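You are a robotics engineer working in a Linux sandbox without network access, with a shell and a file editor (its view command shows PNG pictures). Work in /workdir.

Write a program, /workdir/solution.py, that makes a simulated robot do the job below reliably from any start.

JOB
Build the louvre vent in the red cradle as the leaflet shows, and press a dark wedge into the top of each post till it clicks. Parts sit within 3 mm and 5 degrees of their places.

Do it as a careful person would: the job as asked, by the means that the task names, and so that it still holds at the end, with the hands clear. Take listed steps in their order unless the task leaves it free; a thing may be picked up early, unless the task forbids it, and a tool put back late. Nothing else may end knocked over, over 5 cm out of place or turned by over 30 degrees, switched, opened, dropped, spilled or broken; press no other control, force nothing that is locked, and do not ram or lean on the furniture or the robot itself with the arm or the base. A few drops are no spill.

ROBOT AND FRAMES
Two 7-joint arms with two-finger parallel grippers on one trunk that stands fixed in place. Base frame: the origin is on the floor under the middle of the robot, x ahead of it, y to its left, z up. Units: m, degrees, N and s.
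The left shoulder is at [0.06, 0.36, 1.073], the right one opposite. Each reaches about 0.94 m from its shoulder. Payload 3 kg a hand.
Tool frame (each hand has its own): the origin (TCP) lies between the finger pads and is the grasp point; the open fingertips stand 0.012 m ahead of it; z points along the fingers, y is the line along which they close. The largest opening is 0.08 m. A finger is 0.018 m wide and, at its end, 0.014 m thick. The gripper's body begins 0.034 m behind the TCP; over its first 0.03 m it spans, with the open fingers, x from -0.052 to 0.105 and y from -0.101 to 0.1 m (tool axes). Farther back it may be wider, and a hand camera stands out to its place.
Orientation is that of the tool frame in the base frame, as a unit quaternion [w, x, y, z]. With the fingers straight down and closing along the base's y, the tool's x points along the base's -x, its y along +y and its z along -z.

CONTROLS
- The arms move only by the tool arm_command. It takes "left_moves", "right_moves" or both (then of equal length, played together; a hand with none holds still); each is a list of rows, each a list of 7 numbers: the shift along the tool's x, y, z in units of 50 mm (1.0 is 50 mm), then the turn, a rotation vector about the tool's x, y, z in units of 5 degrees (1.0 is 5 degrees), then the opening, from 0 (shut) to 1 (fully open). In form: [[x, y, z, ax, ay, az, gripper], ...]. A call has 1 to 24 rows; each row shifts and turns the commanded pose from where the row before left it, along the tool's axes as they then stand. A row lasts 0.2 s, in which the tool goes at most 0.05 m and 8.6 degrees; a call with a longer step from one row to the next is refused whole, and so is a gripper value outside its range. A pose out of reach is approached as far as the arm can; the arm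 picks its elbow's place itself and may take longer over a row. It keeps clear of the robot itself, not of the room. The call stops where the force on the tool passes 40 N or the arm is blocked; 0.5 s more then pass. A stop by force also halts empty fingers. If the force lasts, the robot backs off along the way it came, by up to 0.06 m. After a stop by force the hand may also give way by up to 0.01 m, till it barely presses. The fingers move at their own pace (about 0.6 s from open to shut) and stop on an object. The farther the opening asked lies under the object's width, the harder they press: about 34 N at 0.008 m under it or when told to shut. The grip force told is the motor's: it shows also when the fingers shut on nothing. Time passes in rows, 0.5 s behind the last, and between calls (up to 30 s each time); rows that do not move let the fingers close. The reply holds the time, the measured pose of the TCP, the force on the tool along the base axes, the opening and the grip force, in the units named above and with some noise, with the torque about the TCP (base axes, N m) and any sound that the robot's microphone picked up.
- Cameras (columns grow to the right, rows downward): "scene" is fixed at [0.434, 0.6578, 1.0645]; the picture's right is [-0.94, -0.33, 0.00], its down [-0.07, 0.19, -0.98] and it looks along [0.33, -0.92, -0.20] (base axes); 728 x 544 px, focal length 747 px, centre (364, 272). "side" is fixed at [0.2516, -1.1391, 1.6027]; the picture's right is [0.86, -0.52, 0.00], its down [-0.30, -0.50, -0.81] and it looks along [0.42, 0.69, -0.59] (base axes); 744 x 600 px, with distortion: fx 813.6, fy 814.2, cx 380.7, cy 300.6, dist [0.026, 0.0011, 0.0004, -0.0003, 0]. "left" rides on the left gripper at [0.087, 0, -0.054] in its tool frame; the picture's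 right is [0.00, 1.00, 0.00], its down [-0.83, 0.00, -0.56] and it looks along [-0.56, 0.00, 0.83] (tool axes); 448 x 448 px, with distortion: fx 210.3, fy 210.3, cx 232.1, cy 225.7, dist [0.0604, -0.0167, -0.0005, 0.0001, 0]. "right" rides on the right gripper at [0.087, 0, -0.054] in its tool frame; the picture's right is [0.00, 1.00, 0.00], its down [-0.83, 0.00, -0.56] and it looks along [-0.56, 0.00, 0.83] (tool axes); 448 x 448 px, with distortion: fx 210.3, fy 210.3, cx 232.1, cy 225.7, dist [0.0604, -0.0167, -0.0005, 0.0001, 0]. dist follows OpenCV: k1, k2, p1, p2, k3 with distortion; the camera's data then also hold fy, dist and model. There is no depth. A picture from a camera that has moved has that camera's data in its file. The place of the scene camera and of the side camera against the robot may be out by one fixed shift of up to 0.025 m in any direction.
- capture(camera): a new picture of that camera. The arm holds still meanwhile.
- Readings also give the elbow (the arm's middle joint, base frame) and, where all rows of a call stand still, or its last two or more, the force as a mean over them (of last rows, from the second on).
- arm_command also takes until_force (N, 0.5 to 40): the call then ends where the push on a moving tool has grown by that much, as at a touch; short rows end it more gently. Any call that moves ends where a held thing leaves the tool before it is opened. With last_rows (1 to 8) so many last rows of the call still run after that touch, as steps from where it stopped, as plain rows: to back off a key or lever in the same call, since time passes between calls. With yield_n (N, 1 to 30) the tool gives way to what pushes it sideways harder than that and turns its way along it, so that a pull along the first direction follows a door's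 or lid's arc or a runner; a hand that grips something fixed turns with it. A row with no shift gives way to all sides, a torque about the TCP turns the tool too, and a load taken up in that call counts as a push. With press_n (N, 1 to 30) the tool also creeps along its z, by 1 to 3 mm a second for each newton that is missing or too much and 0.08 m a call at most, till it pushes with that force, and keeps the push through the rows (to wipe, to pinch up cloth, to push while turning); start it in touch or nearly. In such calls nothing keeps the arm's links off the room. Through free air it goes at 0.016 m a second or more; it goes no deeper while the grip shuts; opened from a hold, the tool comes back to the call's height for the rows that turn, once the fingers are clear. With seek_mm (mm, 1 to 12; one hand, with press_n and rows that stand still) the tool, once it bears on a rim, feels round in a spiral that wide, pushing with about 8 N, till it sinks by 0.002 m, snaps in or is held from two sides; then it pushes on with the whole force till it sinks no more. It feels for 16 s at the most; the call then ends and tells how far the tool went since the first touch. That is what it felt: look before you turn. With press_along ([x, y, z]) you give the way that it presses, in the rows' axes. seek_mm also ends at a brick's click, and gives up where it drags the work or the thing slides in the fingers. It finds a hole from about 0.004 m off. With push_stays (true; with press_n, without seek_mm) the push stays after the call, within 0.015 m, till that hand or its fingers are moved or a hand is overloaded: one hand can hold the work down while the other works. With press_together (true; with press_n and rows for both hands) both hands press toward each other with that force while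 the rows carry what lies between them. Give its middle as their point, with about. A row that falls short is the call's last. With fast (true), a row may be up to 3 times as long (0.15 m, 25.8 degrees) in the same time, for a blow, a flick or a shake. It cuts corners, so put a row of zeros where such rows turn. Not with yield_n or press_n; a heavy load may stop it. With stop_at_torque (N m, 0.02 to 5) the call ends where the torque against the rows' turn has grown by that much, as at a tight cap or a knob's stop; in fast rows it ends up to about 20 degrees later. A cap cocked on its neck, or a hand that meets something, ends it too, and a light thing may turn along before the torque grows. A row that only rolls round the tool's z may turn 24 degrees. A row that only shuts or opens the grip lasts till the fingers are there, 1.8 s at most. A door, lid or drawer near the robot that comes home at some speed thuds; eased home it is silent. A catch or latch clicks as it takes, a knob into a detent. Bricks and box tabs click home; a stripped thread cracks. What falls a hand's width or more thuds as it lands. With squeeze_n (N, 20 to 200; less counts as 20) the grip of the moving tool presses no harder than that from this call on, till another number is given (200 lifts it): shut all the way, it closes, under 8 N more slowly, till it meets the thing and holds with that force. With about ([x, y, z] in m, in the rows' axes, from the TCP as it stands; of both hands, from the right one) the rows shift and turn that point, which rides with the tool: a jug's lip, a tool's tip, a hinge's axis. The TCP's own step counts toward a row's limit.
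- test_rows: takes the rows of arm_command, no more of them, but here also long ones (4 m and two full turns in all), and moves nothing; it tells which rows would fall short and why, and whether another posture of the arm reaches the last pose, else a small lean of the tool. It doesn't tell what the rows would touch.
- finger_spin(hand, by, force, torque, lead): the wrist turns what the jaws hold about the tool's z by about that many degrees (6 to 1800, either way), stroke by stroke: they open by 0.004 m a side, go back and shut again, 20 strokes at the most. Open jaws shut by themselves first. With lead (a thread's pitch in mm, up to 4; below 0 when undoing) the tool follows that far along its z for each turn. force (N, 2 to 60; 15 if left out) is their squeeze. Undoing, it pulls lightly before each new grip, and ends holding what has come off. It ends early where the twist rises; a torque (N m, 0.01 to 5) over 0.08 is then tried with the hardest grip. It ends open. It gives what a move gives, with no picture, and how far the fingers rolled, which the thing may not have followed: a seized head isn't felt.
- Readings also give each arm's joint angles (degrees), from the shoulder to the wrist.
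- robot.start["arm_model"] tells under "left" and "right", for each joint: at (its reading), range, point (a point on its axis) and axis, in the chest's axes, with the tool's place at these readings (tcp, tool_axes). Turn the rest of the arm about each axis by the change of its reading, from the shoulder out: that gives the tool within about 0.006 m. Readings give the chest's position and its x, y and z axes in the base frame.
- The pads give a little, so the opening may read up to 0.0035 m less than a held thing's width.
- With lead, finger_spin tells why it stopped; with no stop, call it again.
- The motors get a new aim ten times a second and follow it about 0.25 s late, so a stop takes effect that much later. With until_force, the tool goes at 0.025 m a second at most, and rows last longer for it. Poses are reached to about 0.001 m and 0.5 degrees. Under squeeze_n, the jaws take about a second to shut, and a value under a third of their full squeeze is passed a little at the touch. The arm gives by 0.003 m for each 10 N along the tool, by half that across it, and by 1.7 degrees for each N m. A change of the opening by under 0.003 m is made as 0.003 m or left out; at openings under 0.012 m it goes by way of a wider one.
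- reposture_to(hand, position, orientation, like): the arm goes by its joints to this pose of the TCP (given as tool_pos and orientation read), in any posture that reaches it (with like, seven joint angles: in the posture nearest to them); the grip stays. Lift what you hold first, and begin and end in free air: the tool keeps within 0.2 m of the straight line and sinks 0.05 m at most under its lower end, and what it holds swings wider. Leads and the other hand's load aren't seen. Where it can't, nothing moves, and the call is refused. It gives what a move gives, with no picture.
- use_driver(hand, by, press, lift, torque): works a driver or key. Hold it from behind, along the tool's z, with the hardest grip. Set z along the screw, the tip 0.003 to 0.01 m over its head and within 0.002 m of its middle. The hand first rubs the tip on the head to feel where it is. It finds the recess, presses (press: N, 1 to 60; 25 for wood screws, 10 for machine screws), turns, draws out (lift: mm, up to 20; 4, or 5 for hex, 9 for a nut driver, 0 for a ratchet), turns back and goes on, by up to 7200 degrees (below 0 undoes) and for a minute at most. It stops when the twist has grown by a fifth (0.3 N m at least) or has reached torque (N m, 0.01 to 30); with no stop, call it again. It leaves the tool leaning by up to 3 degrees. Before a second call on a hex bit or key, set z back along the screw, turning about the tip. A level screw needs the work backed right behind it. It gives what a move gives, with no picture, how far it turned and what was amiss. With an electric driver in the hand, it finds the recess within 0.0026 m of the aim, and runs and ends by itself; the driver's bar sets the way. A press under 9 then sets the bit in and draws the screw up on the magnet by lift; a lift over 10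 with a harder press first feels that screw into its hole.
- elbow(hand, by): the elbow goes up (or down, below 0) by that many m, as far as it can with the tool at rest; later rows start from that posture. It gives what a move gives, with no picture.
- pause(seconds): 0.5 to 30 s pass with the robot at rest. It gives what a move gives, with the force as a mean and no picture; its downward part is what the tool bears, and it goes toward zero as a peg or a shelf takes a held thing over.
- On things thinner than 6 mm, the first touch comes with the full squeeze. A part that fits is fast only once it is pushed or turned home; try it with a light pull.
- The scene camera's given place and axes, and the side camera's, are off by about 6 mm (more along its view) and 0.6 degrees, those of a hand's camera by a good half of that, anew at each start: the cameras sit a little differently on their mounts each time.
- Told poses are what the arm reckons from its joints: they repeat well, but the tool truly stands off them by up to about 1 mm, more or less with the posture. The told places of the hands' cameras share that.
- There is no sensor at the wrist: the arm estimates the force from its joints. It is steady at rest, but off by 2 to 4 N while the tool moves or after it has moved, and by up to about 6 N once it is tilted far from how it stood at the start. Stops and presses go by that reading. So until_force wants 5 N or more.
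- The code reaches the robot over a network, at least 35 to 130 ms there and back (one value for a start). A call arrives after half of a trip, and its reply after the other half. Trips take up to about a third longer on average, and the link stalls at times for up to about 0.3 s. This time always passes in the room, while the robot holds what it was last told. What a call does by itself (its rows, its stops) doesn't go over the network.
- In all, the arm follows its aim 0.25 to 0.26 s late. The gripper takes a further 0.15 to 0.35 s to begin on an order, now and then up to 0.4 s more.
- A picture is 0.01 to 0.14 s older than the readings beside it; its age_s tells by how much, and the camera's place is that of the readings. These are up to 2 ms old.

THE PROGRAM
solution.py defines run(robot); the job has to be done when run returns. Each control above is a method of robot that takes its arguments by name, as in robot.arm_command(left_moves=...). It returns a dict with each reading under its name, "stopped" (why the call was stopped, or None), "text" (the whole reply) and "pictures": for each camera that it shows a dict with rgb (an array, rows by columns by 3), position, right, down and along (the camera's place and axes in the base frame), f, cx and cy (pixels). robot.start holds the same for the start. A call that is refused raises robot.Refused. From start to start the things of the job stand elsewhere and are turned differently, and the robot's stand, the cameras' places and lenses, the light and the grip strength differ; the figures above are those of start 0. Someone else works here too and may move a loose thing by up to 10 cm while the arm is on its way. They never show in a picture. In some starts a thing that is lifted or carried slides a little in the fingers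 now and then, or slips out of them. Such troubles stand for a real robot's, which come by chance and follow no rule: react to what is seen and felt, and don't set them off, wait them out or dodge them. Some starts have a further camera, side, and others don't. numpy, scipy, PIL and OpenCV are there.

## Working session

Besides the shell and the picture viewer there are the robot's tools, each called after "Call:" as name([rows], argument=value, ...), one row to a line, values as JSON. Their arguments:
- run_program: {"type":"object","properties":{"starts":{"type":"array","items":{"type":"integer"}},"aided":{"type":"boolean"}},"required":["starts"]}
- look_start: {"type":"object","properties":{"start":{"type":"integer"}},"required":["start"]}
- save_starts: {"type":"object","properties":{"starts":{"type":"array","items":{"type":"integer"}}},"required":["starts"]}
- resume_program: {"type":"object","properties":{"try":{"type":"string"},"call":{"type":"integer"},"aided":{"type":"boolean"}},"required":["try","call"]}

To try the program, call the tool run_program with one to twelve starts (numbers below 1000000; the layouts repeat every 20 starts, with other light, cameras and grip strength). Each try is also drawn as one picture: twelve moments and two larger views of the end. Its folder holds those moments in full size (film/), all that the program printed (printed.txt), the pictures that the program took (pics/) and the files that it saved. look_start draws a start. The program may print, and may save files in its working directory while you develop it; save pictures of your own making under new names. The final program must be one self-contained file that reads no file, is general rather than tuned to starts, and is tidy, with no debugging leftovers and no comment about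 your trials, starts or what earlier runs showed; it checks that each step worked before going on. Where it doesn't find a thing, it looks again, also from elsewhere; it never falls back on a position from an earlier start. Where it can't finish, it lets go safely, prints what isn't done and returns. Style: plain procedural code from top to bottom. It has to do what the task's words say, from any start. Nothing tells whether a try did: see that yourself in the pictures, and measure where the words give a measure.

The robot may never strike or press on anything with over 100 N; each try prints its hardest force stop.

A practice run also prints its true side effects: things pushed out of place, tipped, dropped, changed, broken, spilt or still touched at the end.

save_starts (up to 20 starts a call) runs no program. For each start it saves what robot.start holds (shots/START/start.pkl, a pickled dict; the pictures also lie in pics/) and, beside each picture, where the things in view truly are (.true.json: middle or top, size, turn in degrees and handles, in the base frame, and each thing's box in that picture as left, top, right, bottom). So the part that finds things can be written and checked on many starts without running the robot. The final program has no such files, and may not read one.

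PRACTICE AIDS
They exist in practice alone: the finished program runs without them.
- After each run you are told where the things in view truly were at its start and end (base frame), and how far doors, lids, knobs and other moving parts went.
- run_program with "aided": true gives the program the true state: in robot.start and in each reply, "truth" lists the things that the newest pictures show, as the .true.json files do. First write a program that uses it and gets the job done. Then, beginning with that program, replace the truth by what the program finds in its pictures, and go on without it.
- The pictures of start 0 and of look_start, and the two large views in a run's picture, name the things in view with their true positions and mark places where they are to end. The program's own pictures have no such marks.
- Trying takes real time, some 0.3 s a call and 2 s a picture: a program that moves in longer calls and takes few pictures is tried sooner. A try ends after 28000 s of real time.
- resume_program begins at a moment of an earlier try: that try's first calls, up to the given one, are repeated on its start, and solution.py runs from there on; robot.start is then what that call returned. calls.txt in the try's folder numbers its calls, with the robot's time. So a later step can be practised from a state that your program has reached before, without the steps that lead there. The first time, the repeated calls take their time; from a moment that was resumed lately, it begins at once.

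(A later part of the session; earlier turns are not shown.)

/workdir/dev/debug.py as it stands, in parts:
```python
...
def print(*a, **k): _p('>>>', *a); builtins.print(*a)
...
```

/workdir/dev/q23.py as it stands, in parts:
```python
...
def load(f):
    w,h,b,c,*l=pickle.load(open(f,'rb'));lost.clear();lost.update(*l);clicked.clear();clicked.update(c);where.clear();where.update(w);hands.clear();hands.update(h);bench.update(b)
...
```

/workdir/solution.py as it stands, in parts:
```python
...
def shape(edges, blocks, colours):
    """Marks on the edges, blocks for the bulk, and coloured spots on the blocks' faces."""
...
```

Call:
run_program(starts=[450,451,452,453,454,455,456,457,458,459])

```text
start 450: the program ran to its end; ended at 634 s after 306 calls; force stops 0; side effects: none; picture: runs/066_start450/film.png
truly, at the start (base frame, m): red vent cradle middle [0.746, -0.191, 0.755], turned 47.0 degrees; dark bottom rail middle [0.747, -0.416, 0.762], turned 173.0 degrees; light top rail middle [0.854, -0.533, 0.759], turned 170.0 degrees; pale slat middle [0.753, 0.265, 0.804], turned -43.0 degrees; pale slat middle [0.754, 0.221, 0.804], turned -43.0 degrees; pale slat middle [0.755, 0.177, 0.804], turned -43.0 degrees; pale slat middle [0.757, 0.133, 0.804], turned -43.0 degrees; pale slat middle [0.758, 0.089, 0.804], turned -43.0 degrees; tenoned post middle [0.655, 0.4, 0.765], turned 82.0 degrees; tenoned post middle [0.678, 0.084, 0.812], turned -88.0 degrees; dark wedge middle [0.675, 0.199, 0.773], turned -88.0 degrees; dark wedge middle [0.676, 0.149, 0.773], turned -88.0 degrees; slat rack middle [0.715, 0.175, 0.754], turned -88.0 degrees
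truly, at the end (base frame, m): red vent cradle middle [0.746, -0.191, 0.755], turned 47.0 degrees; dark bottom rail middle [0.746, -0.191, 0.773], turned -133.0 degrees; light top rail middle [0.746, -0.191, 0.876], turned -133.0 degrees; pale slat middle [0.769, -0.166, 0.825], turned 92.0 degrees; pale slat middle [0.723, -0.216, 0.825], turned -88.0 degrees; pale slat middle [0.792, -0.141, 0.825], turned 92.0 degrees; pale slat middle [0.746, -0.191, 0.825], turned 92.0 degrees; pale slat middle [0.7, -0.241, 0.825], turned 92.0 degrees; tenoned post middle [0.823, -0.108, 0.829], turned -133.0 degrees; tenoned post middle [0.669, -0.274, 0.829], turned -133.0 degrees; dark wedge middle [0.823, -0.108, 0.892], turned -133.0 degrees; dark wedge middle [0.669, -0.274, 0.892], turned -133.0 degrees; orange work shirt middle [0.723, 0.53, 0.751], its own corners (two of the hem, then the upper outer ends) [[0.881, 0.575, 0.749], [0.881, 0.483, 0.75], [0.778, 0.43, 0.75], [0.778, 0.63, 0.75]], the middle of its top edge [0.906, 0.53, 0.742], 29% lying open
the slat has slipped out of the fingers
The vent is built.

start 451: the program ran to its end; ended at 429 s after 193 calls; force stops 0; side effects: none; picture: runs/066_start451/film.png
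truly, at the start (base frame, m): red vent cradle middle [0.763, 0.008, 0.755], turned -30.0 degrees; dark bottom rail middle [0.792, -0.269, 0.762], turned 14.0 degrees; light top rail middle [0.776, -0.393, 0.759], turned 11.0 degrees; pale slat middle [0.76, 0.363, 0.804], turned -45.0 degrees; pale slat middle [0.76, 0.319, 0.804], turned -45.0 degrees; pale slat middle [0.76, 0.275, 0.804], turned -45.0 degrees; pale slat middle [0.76, 0.231, 0.804], turned -45.0 degrees; pale slat middle [0.76, 0.187, 0.804], turned -45.0 degrees; tenoned post middle [0.68, 0.365, 0.812], turned -90.0 degrees; tenoned post middle [0.68, 0.185, 0.812], turned -90.0 degrees; dark wedge middle [0.68, 0.3, 0.773], turned -90.0 degrees; dark wedge middle [0.68, 0.25, 0.773], turned -90.0 degrees; slat rack middle [0.72, 0.275, 0.754], turned -90.0 degrees; vent rail board middle [0.768, -0.351, 0.744], turned -79.0 degrees
truly, at the end (base frame, m): red vent cradle middle [0.763, 0.008, 0.755], turned -30.0 degrees; dark bottom rail middle [0.763, 0.008, 0.773], turned -30.0 degrees; light top rail middle [0.763, 0.008, 0.876], turned -30.0 degrees; pale slat middle [0.822, -0.026, 0.825], turned 15.0 degrees; pale slat middle [0.704, 0.042, 0.825], turned -165.0 degrees; pale slat middle [0.734, 0.025, 0.825], turned -165.0 degrees; pale slat middle [0.763, 0.008, 0.825], turned 15.0 degrees; pale slat middle [0.793, -0.009, 0.825], turned 15.0 degrees; tenoned post middle [0.666, 0.065, 0.829], turned 150.0 degrees; tenoned post middle [0.861, -0.049, 0.829], turned -30.0 degrees; dark wedge middle [0.861, -0.049, 0.892], turned -30.0 degrees; dark wedge middle [0.666, 0.065, 0.892], turned -30.0 degrees; slat rack middle [0.719, 0.275, 0.754], turned -90.0 degrees
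truly, parts that move: brown spares carton back bottom flap turns from 90 (shut) to 0 (open) degrees: 0 at the start, 0 to 0 on the way, 0 at the end
The vent is built.

start 452: the program ran to its end; ended at 506 s after 240 calls; force stops 0; side effects: none; picture: runs/066_start452/film.png
truly, at the start (base frame, m): red vent cradle middle [0.737, -0.221, 0.755], turned 60.0 degrees; dark bottom rail middle [0.739, -0.516, 0.762], turned 22.0 degrees; light top rail middle [0.77, -0.594, 0.759], turned 22.0 degrees; pale slat middle [0.76, 0.163, 0.804], turned -45.0 degrees; pale slat middle [0.76, 0.119, 0.804], turned -45.0 degrees; pale slat middle [0.76, 0.075, 0.804], turned -45.0 degrees; pale slat middle [0.76, 0.031, 0.804], turned -45.0 degrees; pale slat middle [0.76, -0.013, 0.804], turned -45.0 degrees; tenoned post middle [0.567, 0.137, 0.753], turned -17.0 degrees; tenoned post middle [0.566, 0.042, 0.753], turned -17.0 degrees; dark wedge middle [0.68, 0.1, 0.773], turned -90.0 degrees; dark wedge middle [0.68, 0.05, 0.773], turned -90.0 degrees; orange work shirt middle [0.723, 0.43, 0.751], its own corners (two of the hem, then the upper outer ends) [[0.88, 0.475, 0.748], [0.881, 0.383, 0.75], [0.778, 0.33, 0.75], [0.778, 0.53, 0.75]], the middle of its top edge [0.906, 0.43, 0.742], 29% lying open; slat rack middle [0.72, 0.075, 0.754], turned -90.0 degrees; vent rail board middle [0.755, -0.555, 0.744], turned -68.0 degrees
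truly, at the end (base frame, m): red vent cradle middle [0.737, -0.221, 0.755], turned 60.0 degrees; dark bottom rail middle [0.737, -0.222, 0.773], turned 60.0 degrees; light top rail middle [0.737, -0.222, 0.876], turned 60.0 degrees; pale slat middle [0.771, -0.163, 0.825], turned -75.0 degrees; pale slat middle [0.754, -0.192, 0.825], turned -75.0 degrees; pale slat middle [0.737, -0.222, 0.825], turned -75.0 degrees; pale slat middle [0.72, -0.251, 0.825], turned -75.0 degrees; pale slat middle [0.702, -0.28, 0.825], turned -75.0 degrees; tenoned post middle [0.68, -0.319, 0.829], turned 60.0 degrees; tenoned post middle [0.794, -0.124, 0.829], turned -120.0 degrees; dark wedge middle [0.68, -0.319, 0.892], turned -120.0 degrees; dark wedge middle [0.794, -0.124, 0.892], turned -121.0 degrees; orange work shirt middle [0.723, 0.43, 0.751], its own corners (two of the hem, then the upper outer ends) [[0.88, 0.475, 0.748], [0.881, 0.383, 0.75], [0.778, 0.33, 0.75], [0.778, 0.53, 0.75]], the middle of its top edge [0.906, 0.43, 0.742], 29% lying open
the bottom rail has slipped out of the fingers
The vent is built.

start 453: the program ran to its end; ended at 481 s after 224 calls; force stops 0; side effects: none; picture: runs/066_start453/film.png
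truly, at the start (base frame, m): red vent cradle middle [0.732, -0.148, 0.755], turned 22.0 degrees; dark bottom rail middle [0.832, -0.417, 0.762], turned 179.0 degrees; light top rail middle [0.765, -0.536, 0.757], turned -14.0 degrees; pale slat middle [0.769, 0.26, 0.804], turned -42.0 degrees; pale slat middle [0.771, 0.216, 0.804], turned -42.0 degrees; pale slat middle [0.773, 0.172, 0.804], turned -42.0 degrees; pale slat middle [0.776, 0.128, 0.804], turned -42.0 degrees; pale slat middle [0.778, 0.084, 0.804], turned -42.0 degrees; tenoned post middle [0.577, 0.241, 0.753], turned 36.0 degrees; tenoned post middle [0.698, 0.078, 0.812], turned -87.0 degrees; dark wedge middle [0.692, 0.193, 0.773], turned -87.0 degrees; dark wedge middle [0.695, 0.143, 0.773], turned -87.0 degrees; slat rack middle [0.734, 0.17, 0.754], turned -87.0 degrees; orange work shirt middle [0.723, 0.53, 0.751], its own corners (two of the hem, then the upper outer ends) [[0.881, 0.575, 0.748], [0.881, 0.483, 0.75], [0.778, 0.43, 0.75], [0.778, 0.63, 0.75]], the middle of its top edge [0.906, 0.53, 0.742], 29% lying open
truly, at the end (base frame, m): red vent cradle middle [0.732, -0.148, 0.755], turned 22.0 degrees; dark bottom rail middle [0.732, -0.149, 0.773], turned -158.0 degrees; light top rail middle [0.732, -0.149, 0.876], turned 22.0 degrees; pale slat middle [0.795, -0.124, 0.825], turned -113.0 degrees; pale slat middle [0.732, -0.149, 0.825], turned 67.0 degrees; pale slat middle [0.7, -0.161, 0.825], turned 67.0 degrees; pale slat middle [0.669, -0.174, 0.825], turned 67.0 degrees; pale slat middle [0.763, -0.136, 0.825], turned -113.0 degrees; tenoned post middle [0.837, -0.107, 0.829], turned 22.0 degrees; tenoned post middle [0.627, -0.19, 0.829], turned -158.0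 degrees; dark wedge middle [0.627, -0.19, 0.892], turned 22.0 degrees; dark wedge middle [0.837, -0.107, 0.892], turned -159.0 degrees; orange work shirt middle [0.723, 0.53, 0.751], its own corners (two of the hem, then the upper outer ends) [[0.881, 0.575, 0.748], [0.881, 0.483, 0.75], [0.778, 0.43, 0.75], [0.778, 0.63, 0.75]], the middle of its top edge [0.906, 0.53, 0.742], 29% lying open; vent rail board middle [0.759, -0.442, 0.744], turned -98.0 degrees
truly, parts that move: brown spares carton right bottom flap turns from 90 (shut) to 0 (open) degrees: -0 at the start, -0 to -0 on the way, -0 at the end
the top rail has slipped out of the fingers
The vent is built.

start 454: the program ran to its end; ended at 434 s after 200 calls; force stops 0; side effects: none; picture: runs/066_start454/film.png
truly, at the start (base frame, m): red vent cradle middle [0.776, -0.124, 0.755], turned 167.0 degrees; dark bottom rail middle [0.781, -0.373, 0.762], turned -14.0 degrees; light top rail middle [0.76, -0.454, 0.759], turned -14.0 degrees; pale slat middle [0.769, 0.296, 0.804], turned -48.0 degrees; pale slat middle [0.766, 0.252, 0.804], turned -48.0 degrees; pale slat middle [0.764, 0.208, 0.804], turned -48.0 degrees; pale slat middle [0.762, 0.164, 0.804], turned -48.0 degrees; pale slat middle [0.759, 0.12, 0.804], turned -48.0 degrees; tenoned post middle [0.689, 0.302, 0.812], turned -93.0 degrees; tenoned post middle [0.679, 0.122, 0.812], turned -93.0 degrees; dark wedge middle [0.685, 0.237, 0.773], turned -93.0 degrees; dark wedge middle [0.683, 0.187, 0.773], turned -93.0 degrees; slat rack middle [0.724, 0.21, 0.754], turned -93.0 degrees; vent rail board middle [0.771, -0.414, 0.744], turned -104.0 degrees
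truly, at the end (base frame, m): red vent cradle middle [0.776, -0.124, 0.755], turned 167.0 degrees; dark bottom rail middle [0.776, -0.124, 0.773], turned -14.0 degrees; light top rail middle [0.776, -0.124, 0.876], turned -14.0 degrees; pale slat middle [0.743, -0.116, 0.825], turned 31.0 degrees; pale slat middle [0.776, -0.124, 0.825], turned 31.0 degrees; pale slat middle [0.71, -0.108, 0.825], turned 31.0 degrees; pale slat middle [0.809, -0.132, 0.825], turned -149.0 degrees; pale slat middle [0.842, -0.14, 0.825], turned -149.0 degrees; tenoned post middle [0.666, -0.097, 0.829], turned -14.0 degrees; tenoned post middle [0.886, -0.15, 0.829], turned 166.0 degrees; dark wedge middle [0.666, -0.097, 0.892], turned -13.0 degrees; dark wedge middle [0.886, -0.15, 0.892], turned 166.0 degrees; orange work shirt middle [0.723, 0.58, 0.751], its own corners (two of the hem, then the upper outer ends) [[0.88, 0.626, 0.748], [0.88, 0.534, 0.75], [0.778, 0.48, 0.75], [0.778, 0.681, 0.75]], the middle of its top edge [0.906, 0.58, 0.742], 29% lying open
truly, parts that move: brown spares carton back bottom flap turns from 90 (shut) to 0 (open) degrees: 0 at the start, 0 to 0 on the way, 0 at the end
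The vent is built.

start 455: the program ran to its end; ended at 635 s after 290 calls; force stops 0; side effects: none; picture: runs/066_start455/film.png
truly, at the start (base frame, m): red vent cradle middle [0.751, -0.11, 0.755], turned -65.0 degrees; dark bottom rail middle [0.825, -0.338, 0.762], turned -173.0 degrees; light top rail middle [0.891, -0.488, 0.759], turned -168.0 degrees; pale slat middle [0.806, 0.312, 0.804], turned -42.0 degrees; pale slat middle [0.808, 0.268, 0.804], turned -42.0 degrees; pale slat middle [0.81, 0.224, 0.804], turned -42.0 degrees; pale slat middle [0.812, 0.18, 0.804], turned -42.0 degrees; pale slat middle [0.815, 0.136, 0.804], turned -42.0 degrees; tenoned post middle [0.701, 0.439, 0.771], turned -1.0 degrees; tenoned post middle [0.735, 0.13, 0.812], turned -87.0 degrees; dark wedge middle [0.729, 0.245, 0.773], turned -87.0 degrees; dark wedge middle [0.732, 0.195, 0.773], turned -87.0 degrees; vent rail board middle [0.802, -0.411, 0.744], turned -90.0 degrees; slat rack middle [0.77, 0.222, 0.754], turned -87.0 degrees
truly, at the end (base frame, m): red vent cradle middle [0.751, -0.11, 0.755], turned -65.0 degrees; dark bottom rail middle [0.751, -0.11, 0.773], turned 115.0 degrees; light top rail middle [0.751, -0.11, 0.876], turned -65.0 degrees; pale slat middle [0.78, -0.172, 0.825], turned 160.0 degrees; pale slat middle [0.765, -0.141, 0.825], turned 160.0 degrees; pale slat middle [0.751, -0.11, 0.825], turned 160.0 degrees; pale slat middle [0.722, -0.049, 0.825], turned -20.0 degrees; pale slat middle [0.737, -0.079, 0.825], turned 160.0 degrees; tenoned post middle [0.799, -0.213, 0.829], turned 115.0 degrees; tenoned post middle [0.704, -0.008, 0.83], turned -65.0 degrees; dark wedge middle [0.704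, -0.008, 0.892], turned -65.0 degrees; dark wedge middle [0.799, -0.213, 0.892], turned 115.0 degrees
truly, parts that move: brown spares carton back bottom flap turns from 90 (shut) to 0 (open) degrees: 0 at the start, 0 to 0 on the way, 0 at the end
The vent is built.

start 456: the program ran to its end; ended at 388 s after 192 calls; force stops 0; side effects: none; picture: runs/066_start456/film.png
truly, at the start (base frame, m): red vent cradle middle [0.779, -0.212, 0.755], turned 37.0 degrees; dark bottom rail middle [0.825, -0.521, 0.762], turned 170.0 degrees; light top rail middle [0.702, -0.605, 0.759], turned -3.0 degrees; pale slat middle [0.764, 0.158, 0.804], turned -48.0 degrees; pale slat middle [0.761, 0.114, 0.804], turned -48.0 degrees; pale slat middle [0.758, 0.07, 0.804], turned -48.0 degrees; pale slat middle [0.756, 0.026, 0.804], turned -48.0 degrees; pale slat middle [0.753, -0.018, 0.804], turned -48.0 degrees; tenoned post middle [0.684, 0.165, 0.812], turned -93.0 degrees; tenoned post middle [0.673, -0.015, 0.812], turned -93.0 degrees; dark wedge middle [0.68, 0.1, 0.773], turned -93.0 degrees; dark wedge middle [0.677, 0.05, 0.773], turned -93.0 degrees; slat rack middle [0.718, 0.073, 0.754], turned -93.0 degrees; orange work shirt middle [0.723, 0.43, 0.751], its own corners (two of the hem, then the upper outer ends) [[0.88, 0.475, 0.748], [0.881, 0.383, 0.75], [0.778, 0.33, 0.75], [0.778, 0.53, 0.75]], the middle of its top edge [0.906, 0.43, 0.742], 29% lying open; vent rail board middle [0.738, -0.536, 0.744], turned -91.0 degrees
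truly, at the end (base frame, m): red vent cradle middle [0.779, -0.212, 0.755], turned 37.0 degrees; dark bottom rail middle [0.779, -0.212, 0.773], turned -143.0 degrees; light top rail middle [0.779, -0.212, 0.876], turned 37.0 degrees; pale slat middle [0.725, -0.253, 0.825], turned 82.0 degrees; pale slat middle [0.752, -0.233, 0.825], turned -98.0 degrees; pale slat middle [0.806, -0.192, 0.825], turned -98.0 degrees; pale slat middle [0.779, -0.212, 0.825], turned -98.0 degrees; pale slat middle [0.833, -0.171, 0.825], turned -98.0 degrees; tenoned post middle [0.689, -0.28, 0.829], turned -143.0 degrees; tenoned post middle [0.869, -0.144, 0.829], turned -143.0 degrees; dark wedge middle [0.689, -0.28, 0.892], turned -143.0 degrees; dark wedge middle [0.869, -0.144, 0.892], turned -143.0 degrees; orange work shirt middle [0.723, 0.43, 0.751], its own corners (two of the hem, then the upper outer ends) [[0.88, 0.475, 0.748], [0.881, 0.383, 0.75], [0.778, 0.33, 0.75], [0.778, 0.53, 0.75]], the middle of its top edge [0.906, 0.43, 0.742], 29% lying open; vent rail board middle [0.738, -0.536, 0.744], turned -91.0 degrees
The vent is built.

start 457: the program ran to its end; ended at 567 s after 267 calls; force stops 0; side effects: none; picture: runs/066_start457/film.png
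truly, at the start (base frame, m): red vent cradle middle [0.756, -0.121, 0.755], turned 102.0 degrees; dark bottom rail middle [0.814, -0.422, 0.762], turned -18.0 degrees; light top rail middle [0.741, -0.474, 0.759], turned 163.0 degrees; pale slat middle [0.775, 0.292, 0.804], turned -48.0 degrees; pale slat middle [0.772, 0.248, 0.804], turned -48.0 degrees; pale slat middle [0.77, 0.204, 0.804], turned -48.0 degrees; pale slat middle [0.768, 0.16, 0.804], turned -48.0 degrees; pale slat middle [0.765, 0.116, 0.804], turned -48.0 degrees; tenoned post middle [0.587, 0.303, 0.753], turned 26.0 degrees; tenoned post middle [0.685, 0.118, 0.812], turned -93.0 degrees; dark wedge middle [0.691, 0.233, 0.773], turned -93.0 degrees; dark wedge middle [0.689, 0.183, 0.773], turned -93.0 degrees; slat rack middle [0.73, 0.206, 0.754], turned -93.0 degrees; orange work shirt middle [0.723, 0.58, 0.751], its own corners (two of the hem, then the upper outer ends) [[0.881, 0.625, 0.748], [0.881, 0.533, 0.75], [0.778, 0.48, 0.75], [0.778, 0.68, 0.75]], the middle of its top edge [0.906, 0.58, 0.742], 29% lying open
truly, at the end (base frame, m): red vent cradle middle [0.756, -0.121, 0.755], turned 102.0 degrees; dark bottom rail middle [0.756, -0.121, 0.773], turned 102.0 degrees; light top rail middle [0.756, -0.121, 0.876], turned -78.0 degrees; pale slat middle [0.756, -0.121, 0.825], turned -33.0 degrees; pale slat middle [0.77, -0.188, 0.825], turned -33.0 degrees; pale slat middle [0.742, -0.055, 0.825], turned -33.0 degrees; pale slat middle [0.763, -0.155, 0.825], turned -33.0 degrees; pale slat middle [0.749, -0.088, 0.825], turned -33.0 degrees; tenoned post middle [0.78, -0.232, 0.829], turned 102.0 degrees; tenoned post middle [0.733, -0.011, 0.829], turned -78.0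 degrees; dark wedge middle [0.733, -0.011, 0.892], turned -78.0 degrees; dark wedge middle [0.78, -0.232, 0.892], turned -78.0 degrees; orange work shirt middle [0.723, 0.58, 0.751], its own corners (two of the hem, then the upper outer ends) [[0.881, 0.625, 0.748], [0.881, 0.533, 0.75], [0.778, 0.48, 0.75], [0.778, 0.68, 0.75]], the middle of its top edge [0.906, 0.58, 0.742], 29% lying open
The vent is built.

start 458: the program ran to its end; ended at 636 s after 304 calls; force stops 0; side effects: none; picture: runs/066_start458/film.png
truly, at the start (base frame, m): red vent cradle middle [0.837, -0.168, 0.755], turned -49.0 degrees; dark bottom rail middle [0.8, -0.462, 0.762], turned -9.0 degrees; light top rail middle [0.84, -0.585, 0.759], turned 151.0 degrees; pale slat middle [0.81, 0.213, 0.804], turned -45.0 degrees; pale slat middle [0.81, 0.169, 0.804], turned -45.0 degrees; pale slat middle [0.81, 0.125, 0.804], turned -45.0 degrees; pale slat middle [0.81, 0.081, 0.804], turned -45.0 degrees; pale slat middle [0.81, 0.037, 0.804], turned -45.0 degrees; tenoned post middle [0.734, 0.349, 0.764], turned -89.0 degrees; tenoned post middle [0.73, 0.035, 0.812], turned -90.0 degrees; dark wedge middle [0.73, 0.15, 0.773], turned -90.0 degrees; dark wedge middle [0.73, 0.1, 0.773], turned -90.0 degrees; slat rack middle [0.77, 0.125, 0.754], turned -90.0 degrees
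truly, at the end (base frame, m): red vent cradle middle [0.837, -0.168, 0.755], turned -49.0 degrees; dark bottom rail middle [0.837, -0.168, 0.773], turned -49.0 degrees; light top rail middle [0.837, -0.168, 0.876], turned 131.0 degrees; pale slat middle [0.859, -0.194, 0.825], turned -4.0 degrees; pale slat middle [0.815, -0.142, 0.825], turned -4.0 degrees; pale slat middle [0.793, -0.116, 0.825], turned -4.0 degrees; pale slat middle [0.837, -0.168, 0.825], turned -4.0 degrees; pale slat middle [0.881, -0.22, 0.825], turned -4.0 degrees; tenoned post middle [0.91, -0.254, 0.829], turned 131.0 degrees; tenoned post middle [0.763, -0.082, 0.829], turned 131.0 degrees; dark wedge middle [0.91, -0.254, 0.892], turned 131.0 degrees; dark wedge middle [0.763, -0.082, 0.892], turned -50.0 degrees
The vent is built.

start 459: the program ran to its end; ended at 477 s after 228 calls; force stops 0; side effects: none; picture: runs/066_start459/film.png
truly, at the start (base frame, m): red vent cradle middle [0.736, -0.228, 0.755], turned 65.0 degrees; dark bottom rail middle [0.779, -0.474, 0.762], turned -5.0 degrees; light top rail middle [0.772, -0.558, 0.759], turned -5.0 degrees; pale slat middle [0.765, 0.201, 0.804], turned -47.0 degrees; pale slat middle [0.764, 0.157, 0.804], turned -47.0 degrees; pale slat middle [0.762, 0.113, 0.804], turned -47.0 degrees; pale slat middle [0.761, 0.069, 0.804], turned -47.0 degrees; pale slat middle [0.759, 0.025, 0.804], turned -47.0 degrees; tenoned post middle [0.685, 0.206, 0.812], turned -92.0 degrees; tenoned post middle [0.679, 0.026, 0.812], turned -92.0 degrees; dark wedge middle [0.683, 0.141, 0.773], turned -92.0 degrees; dark wedge middle [0.681, 0.091, 0.773], turned -92.0 degrees; slat rack middle [0.722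, 0.115, 0.754], turned -92.0 degrees
truly, at the end (base frame, m): red vent cradle middle [0.736, -0.228, 0.755], turned 65.0 degrees; dark bottom rail middle [0.736, -0.228, 0.773], turned 65.0 degrees; light top rail middle [0.736, -0.228, 0.876], turned 65.0 degrees; pale slat middle [0.721, -0.259, 0.825], turned -70.0 degrees; pale slat middle [0.736, -0.228, 0.825], turned -70.0 degrees; pale slat middle [0.75, -0.198, 0.825], turned -70.0 degrees; pale slat middle [0.765, -0.167, 0.825], turned 110.0 degrees; pale slat middle [0.707, -0.29, 0.825], turned -70.0 degrees; tenoned post middle [0.784, -0.126, 0.829], turned -115.0 degrees; tenoned post middle [0.688, -0.331, 0.829], turned -115.0 degrees; dark wedge middle [0.784, -0.126, 0.892], turned -115.0 degrees; dark wedge middle [0.688, -0.331, 0.892], turned -115.0 degrees; orange work shirt middle [0.723, 0.48, 0.751], its own corners (two of the hem, then the upper outer ends) [[0.88, 0.525, 0.748], [0.881, 0.433, 0.75], [0.778, 0.38, 0.75], [0.778, 0.58, 0.75]], the middle of its top edge [0.906, 0.48, 0.742], 29% lying open
The vent is built.
```

```bash
cd /workdir; cmp solution.py bak/solution_065.py && echo same; grep -n "#" solution.py | grep -iE "start [0-9]|trial|earlier|run [0-9]|debug|todo"; grep -nE "^import|^from" solution.py; python3 - <<'E'
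import json,glob
for s in (13,113,12,112,10,110):
    for f in glob.glob(f'shots/{s}/pics/*.true.json'):
        for t in json.load(open(f))['things']:
            if t['name']=='vent rail board': print(s,t['centre'],t['yaw']); break
        else: continue
        break
E
python3 - <<'E'
import cv2,glob,numpy as np
rows=[]
for s in(450,452,453):
    f=sorted(glob.glob(f'/workdir/runs/066_start{s}/film/*'));print(s,len(f),f[0].split('/')[-1],f[-1].split('/')[-1])
    im=cv2.imread(f'/workdir/runs/066_start{s}/film.png');h=im.shape[0]
    a=[x for x in f if 'end' not in x.split('/')[-1]]
    rows.append(np.hstack([cv2.resize(cv2.imread(x),(560,418)) for x in (a[0],a[min(11,len(a)-1)])]))
cv2.imwrite('/tmp/m.png',np.vstack(rows))
E
```

```text
same
7:import itertools
8:from operator import itemgetter
10:import cv2
11:import numpy as np
12:from numpy.linalg import inv, norm
13:from scipy.spatial.transform import Rotation
13 [0.759, -0.442, 0.744] -98.0
113 [0.759, -0.442, 0.744] -98.0
12 [0.755, -0.555, 0.744] -68.0
112 [0.755, -0.555, 0.744] -68.0
450 12 00_0s.png 11_634s.png
452 12 00_0s.png 11_506s.png
453 12 00_0s.png 11_481s.png
```

View /tmp/m.png

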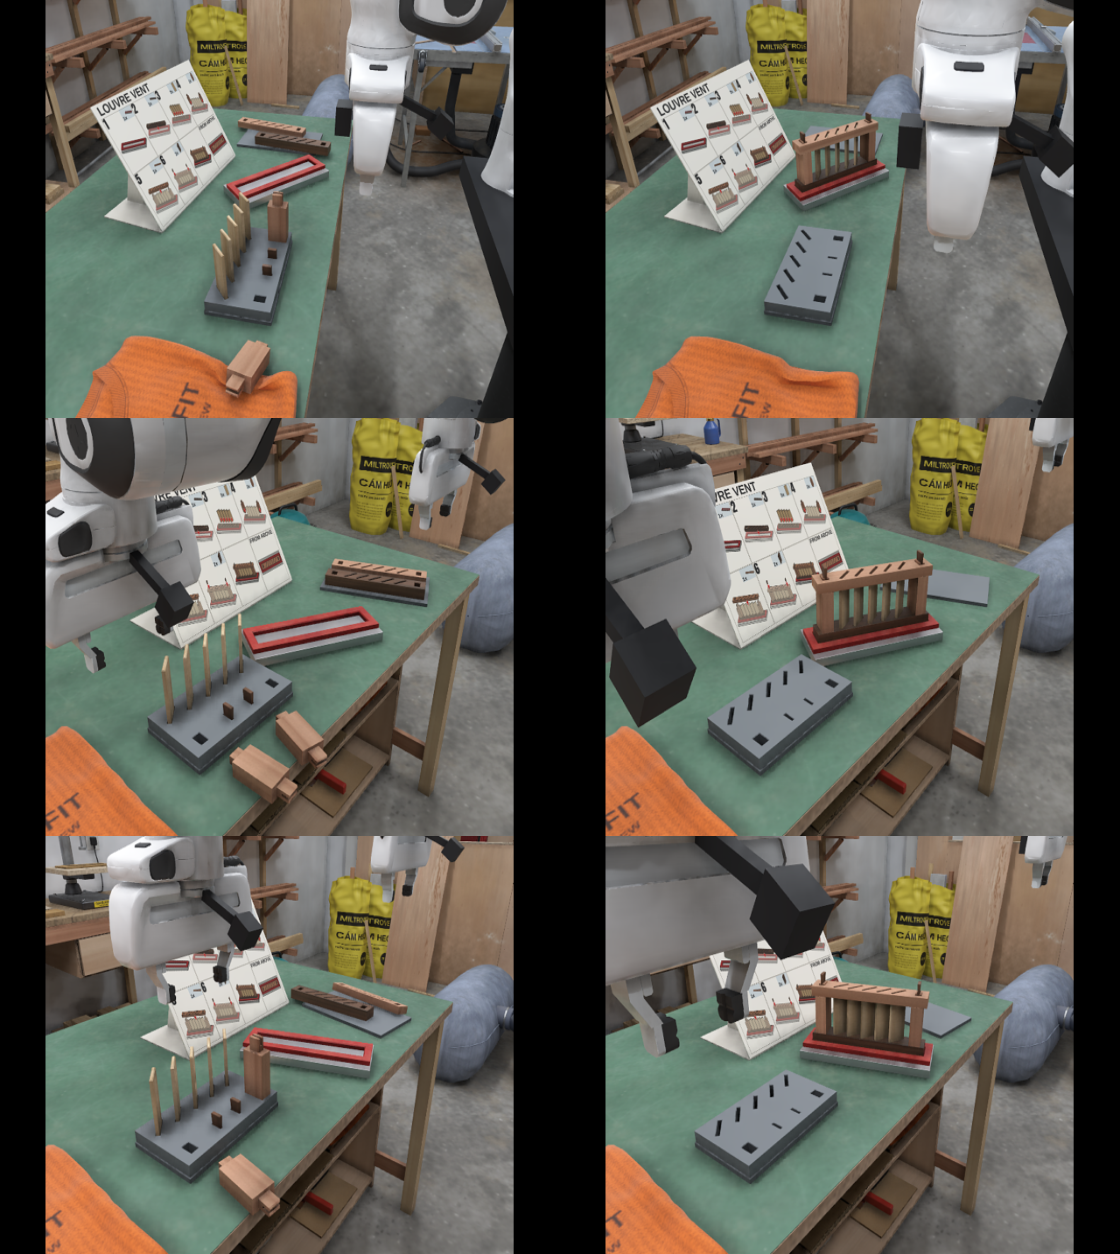

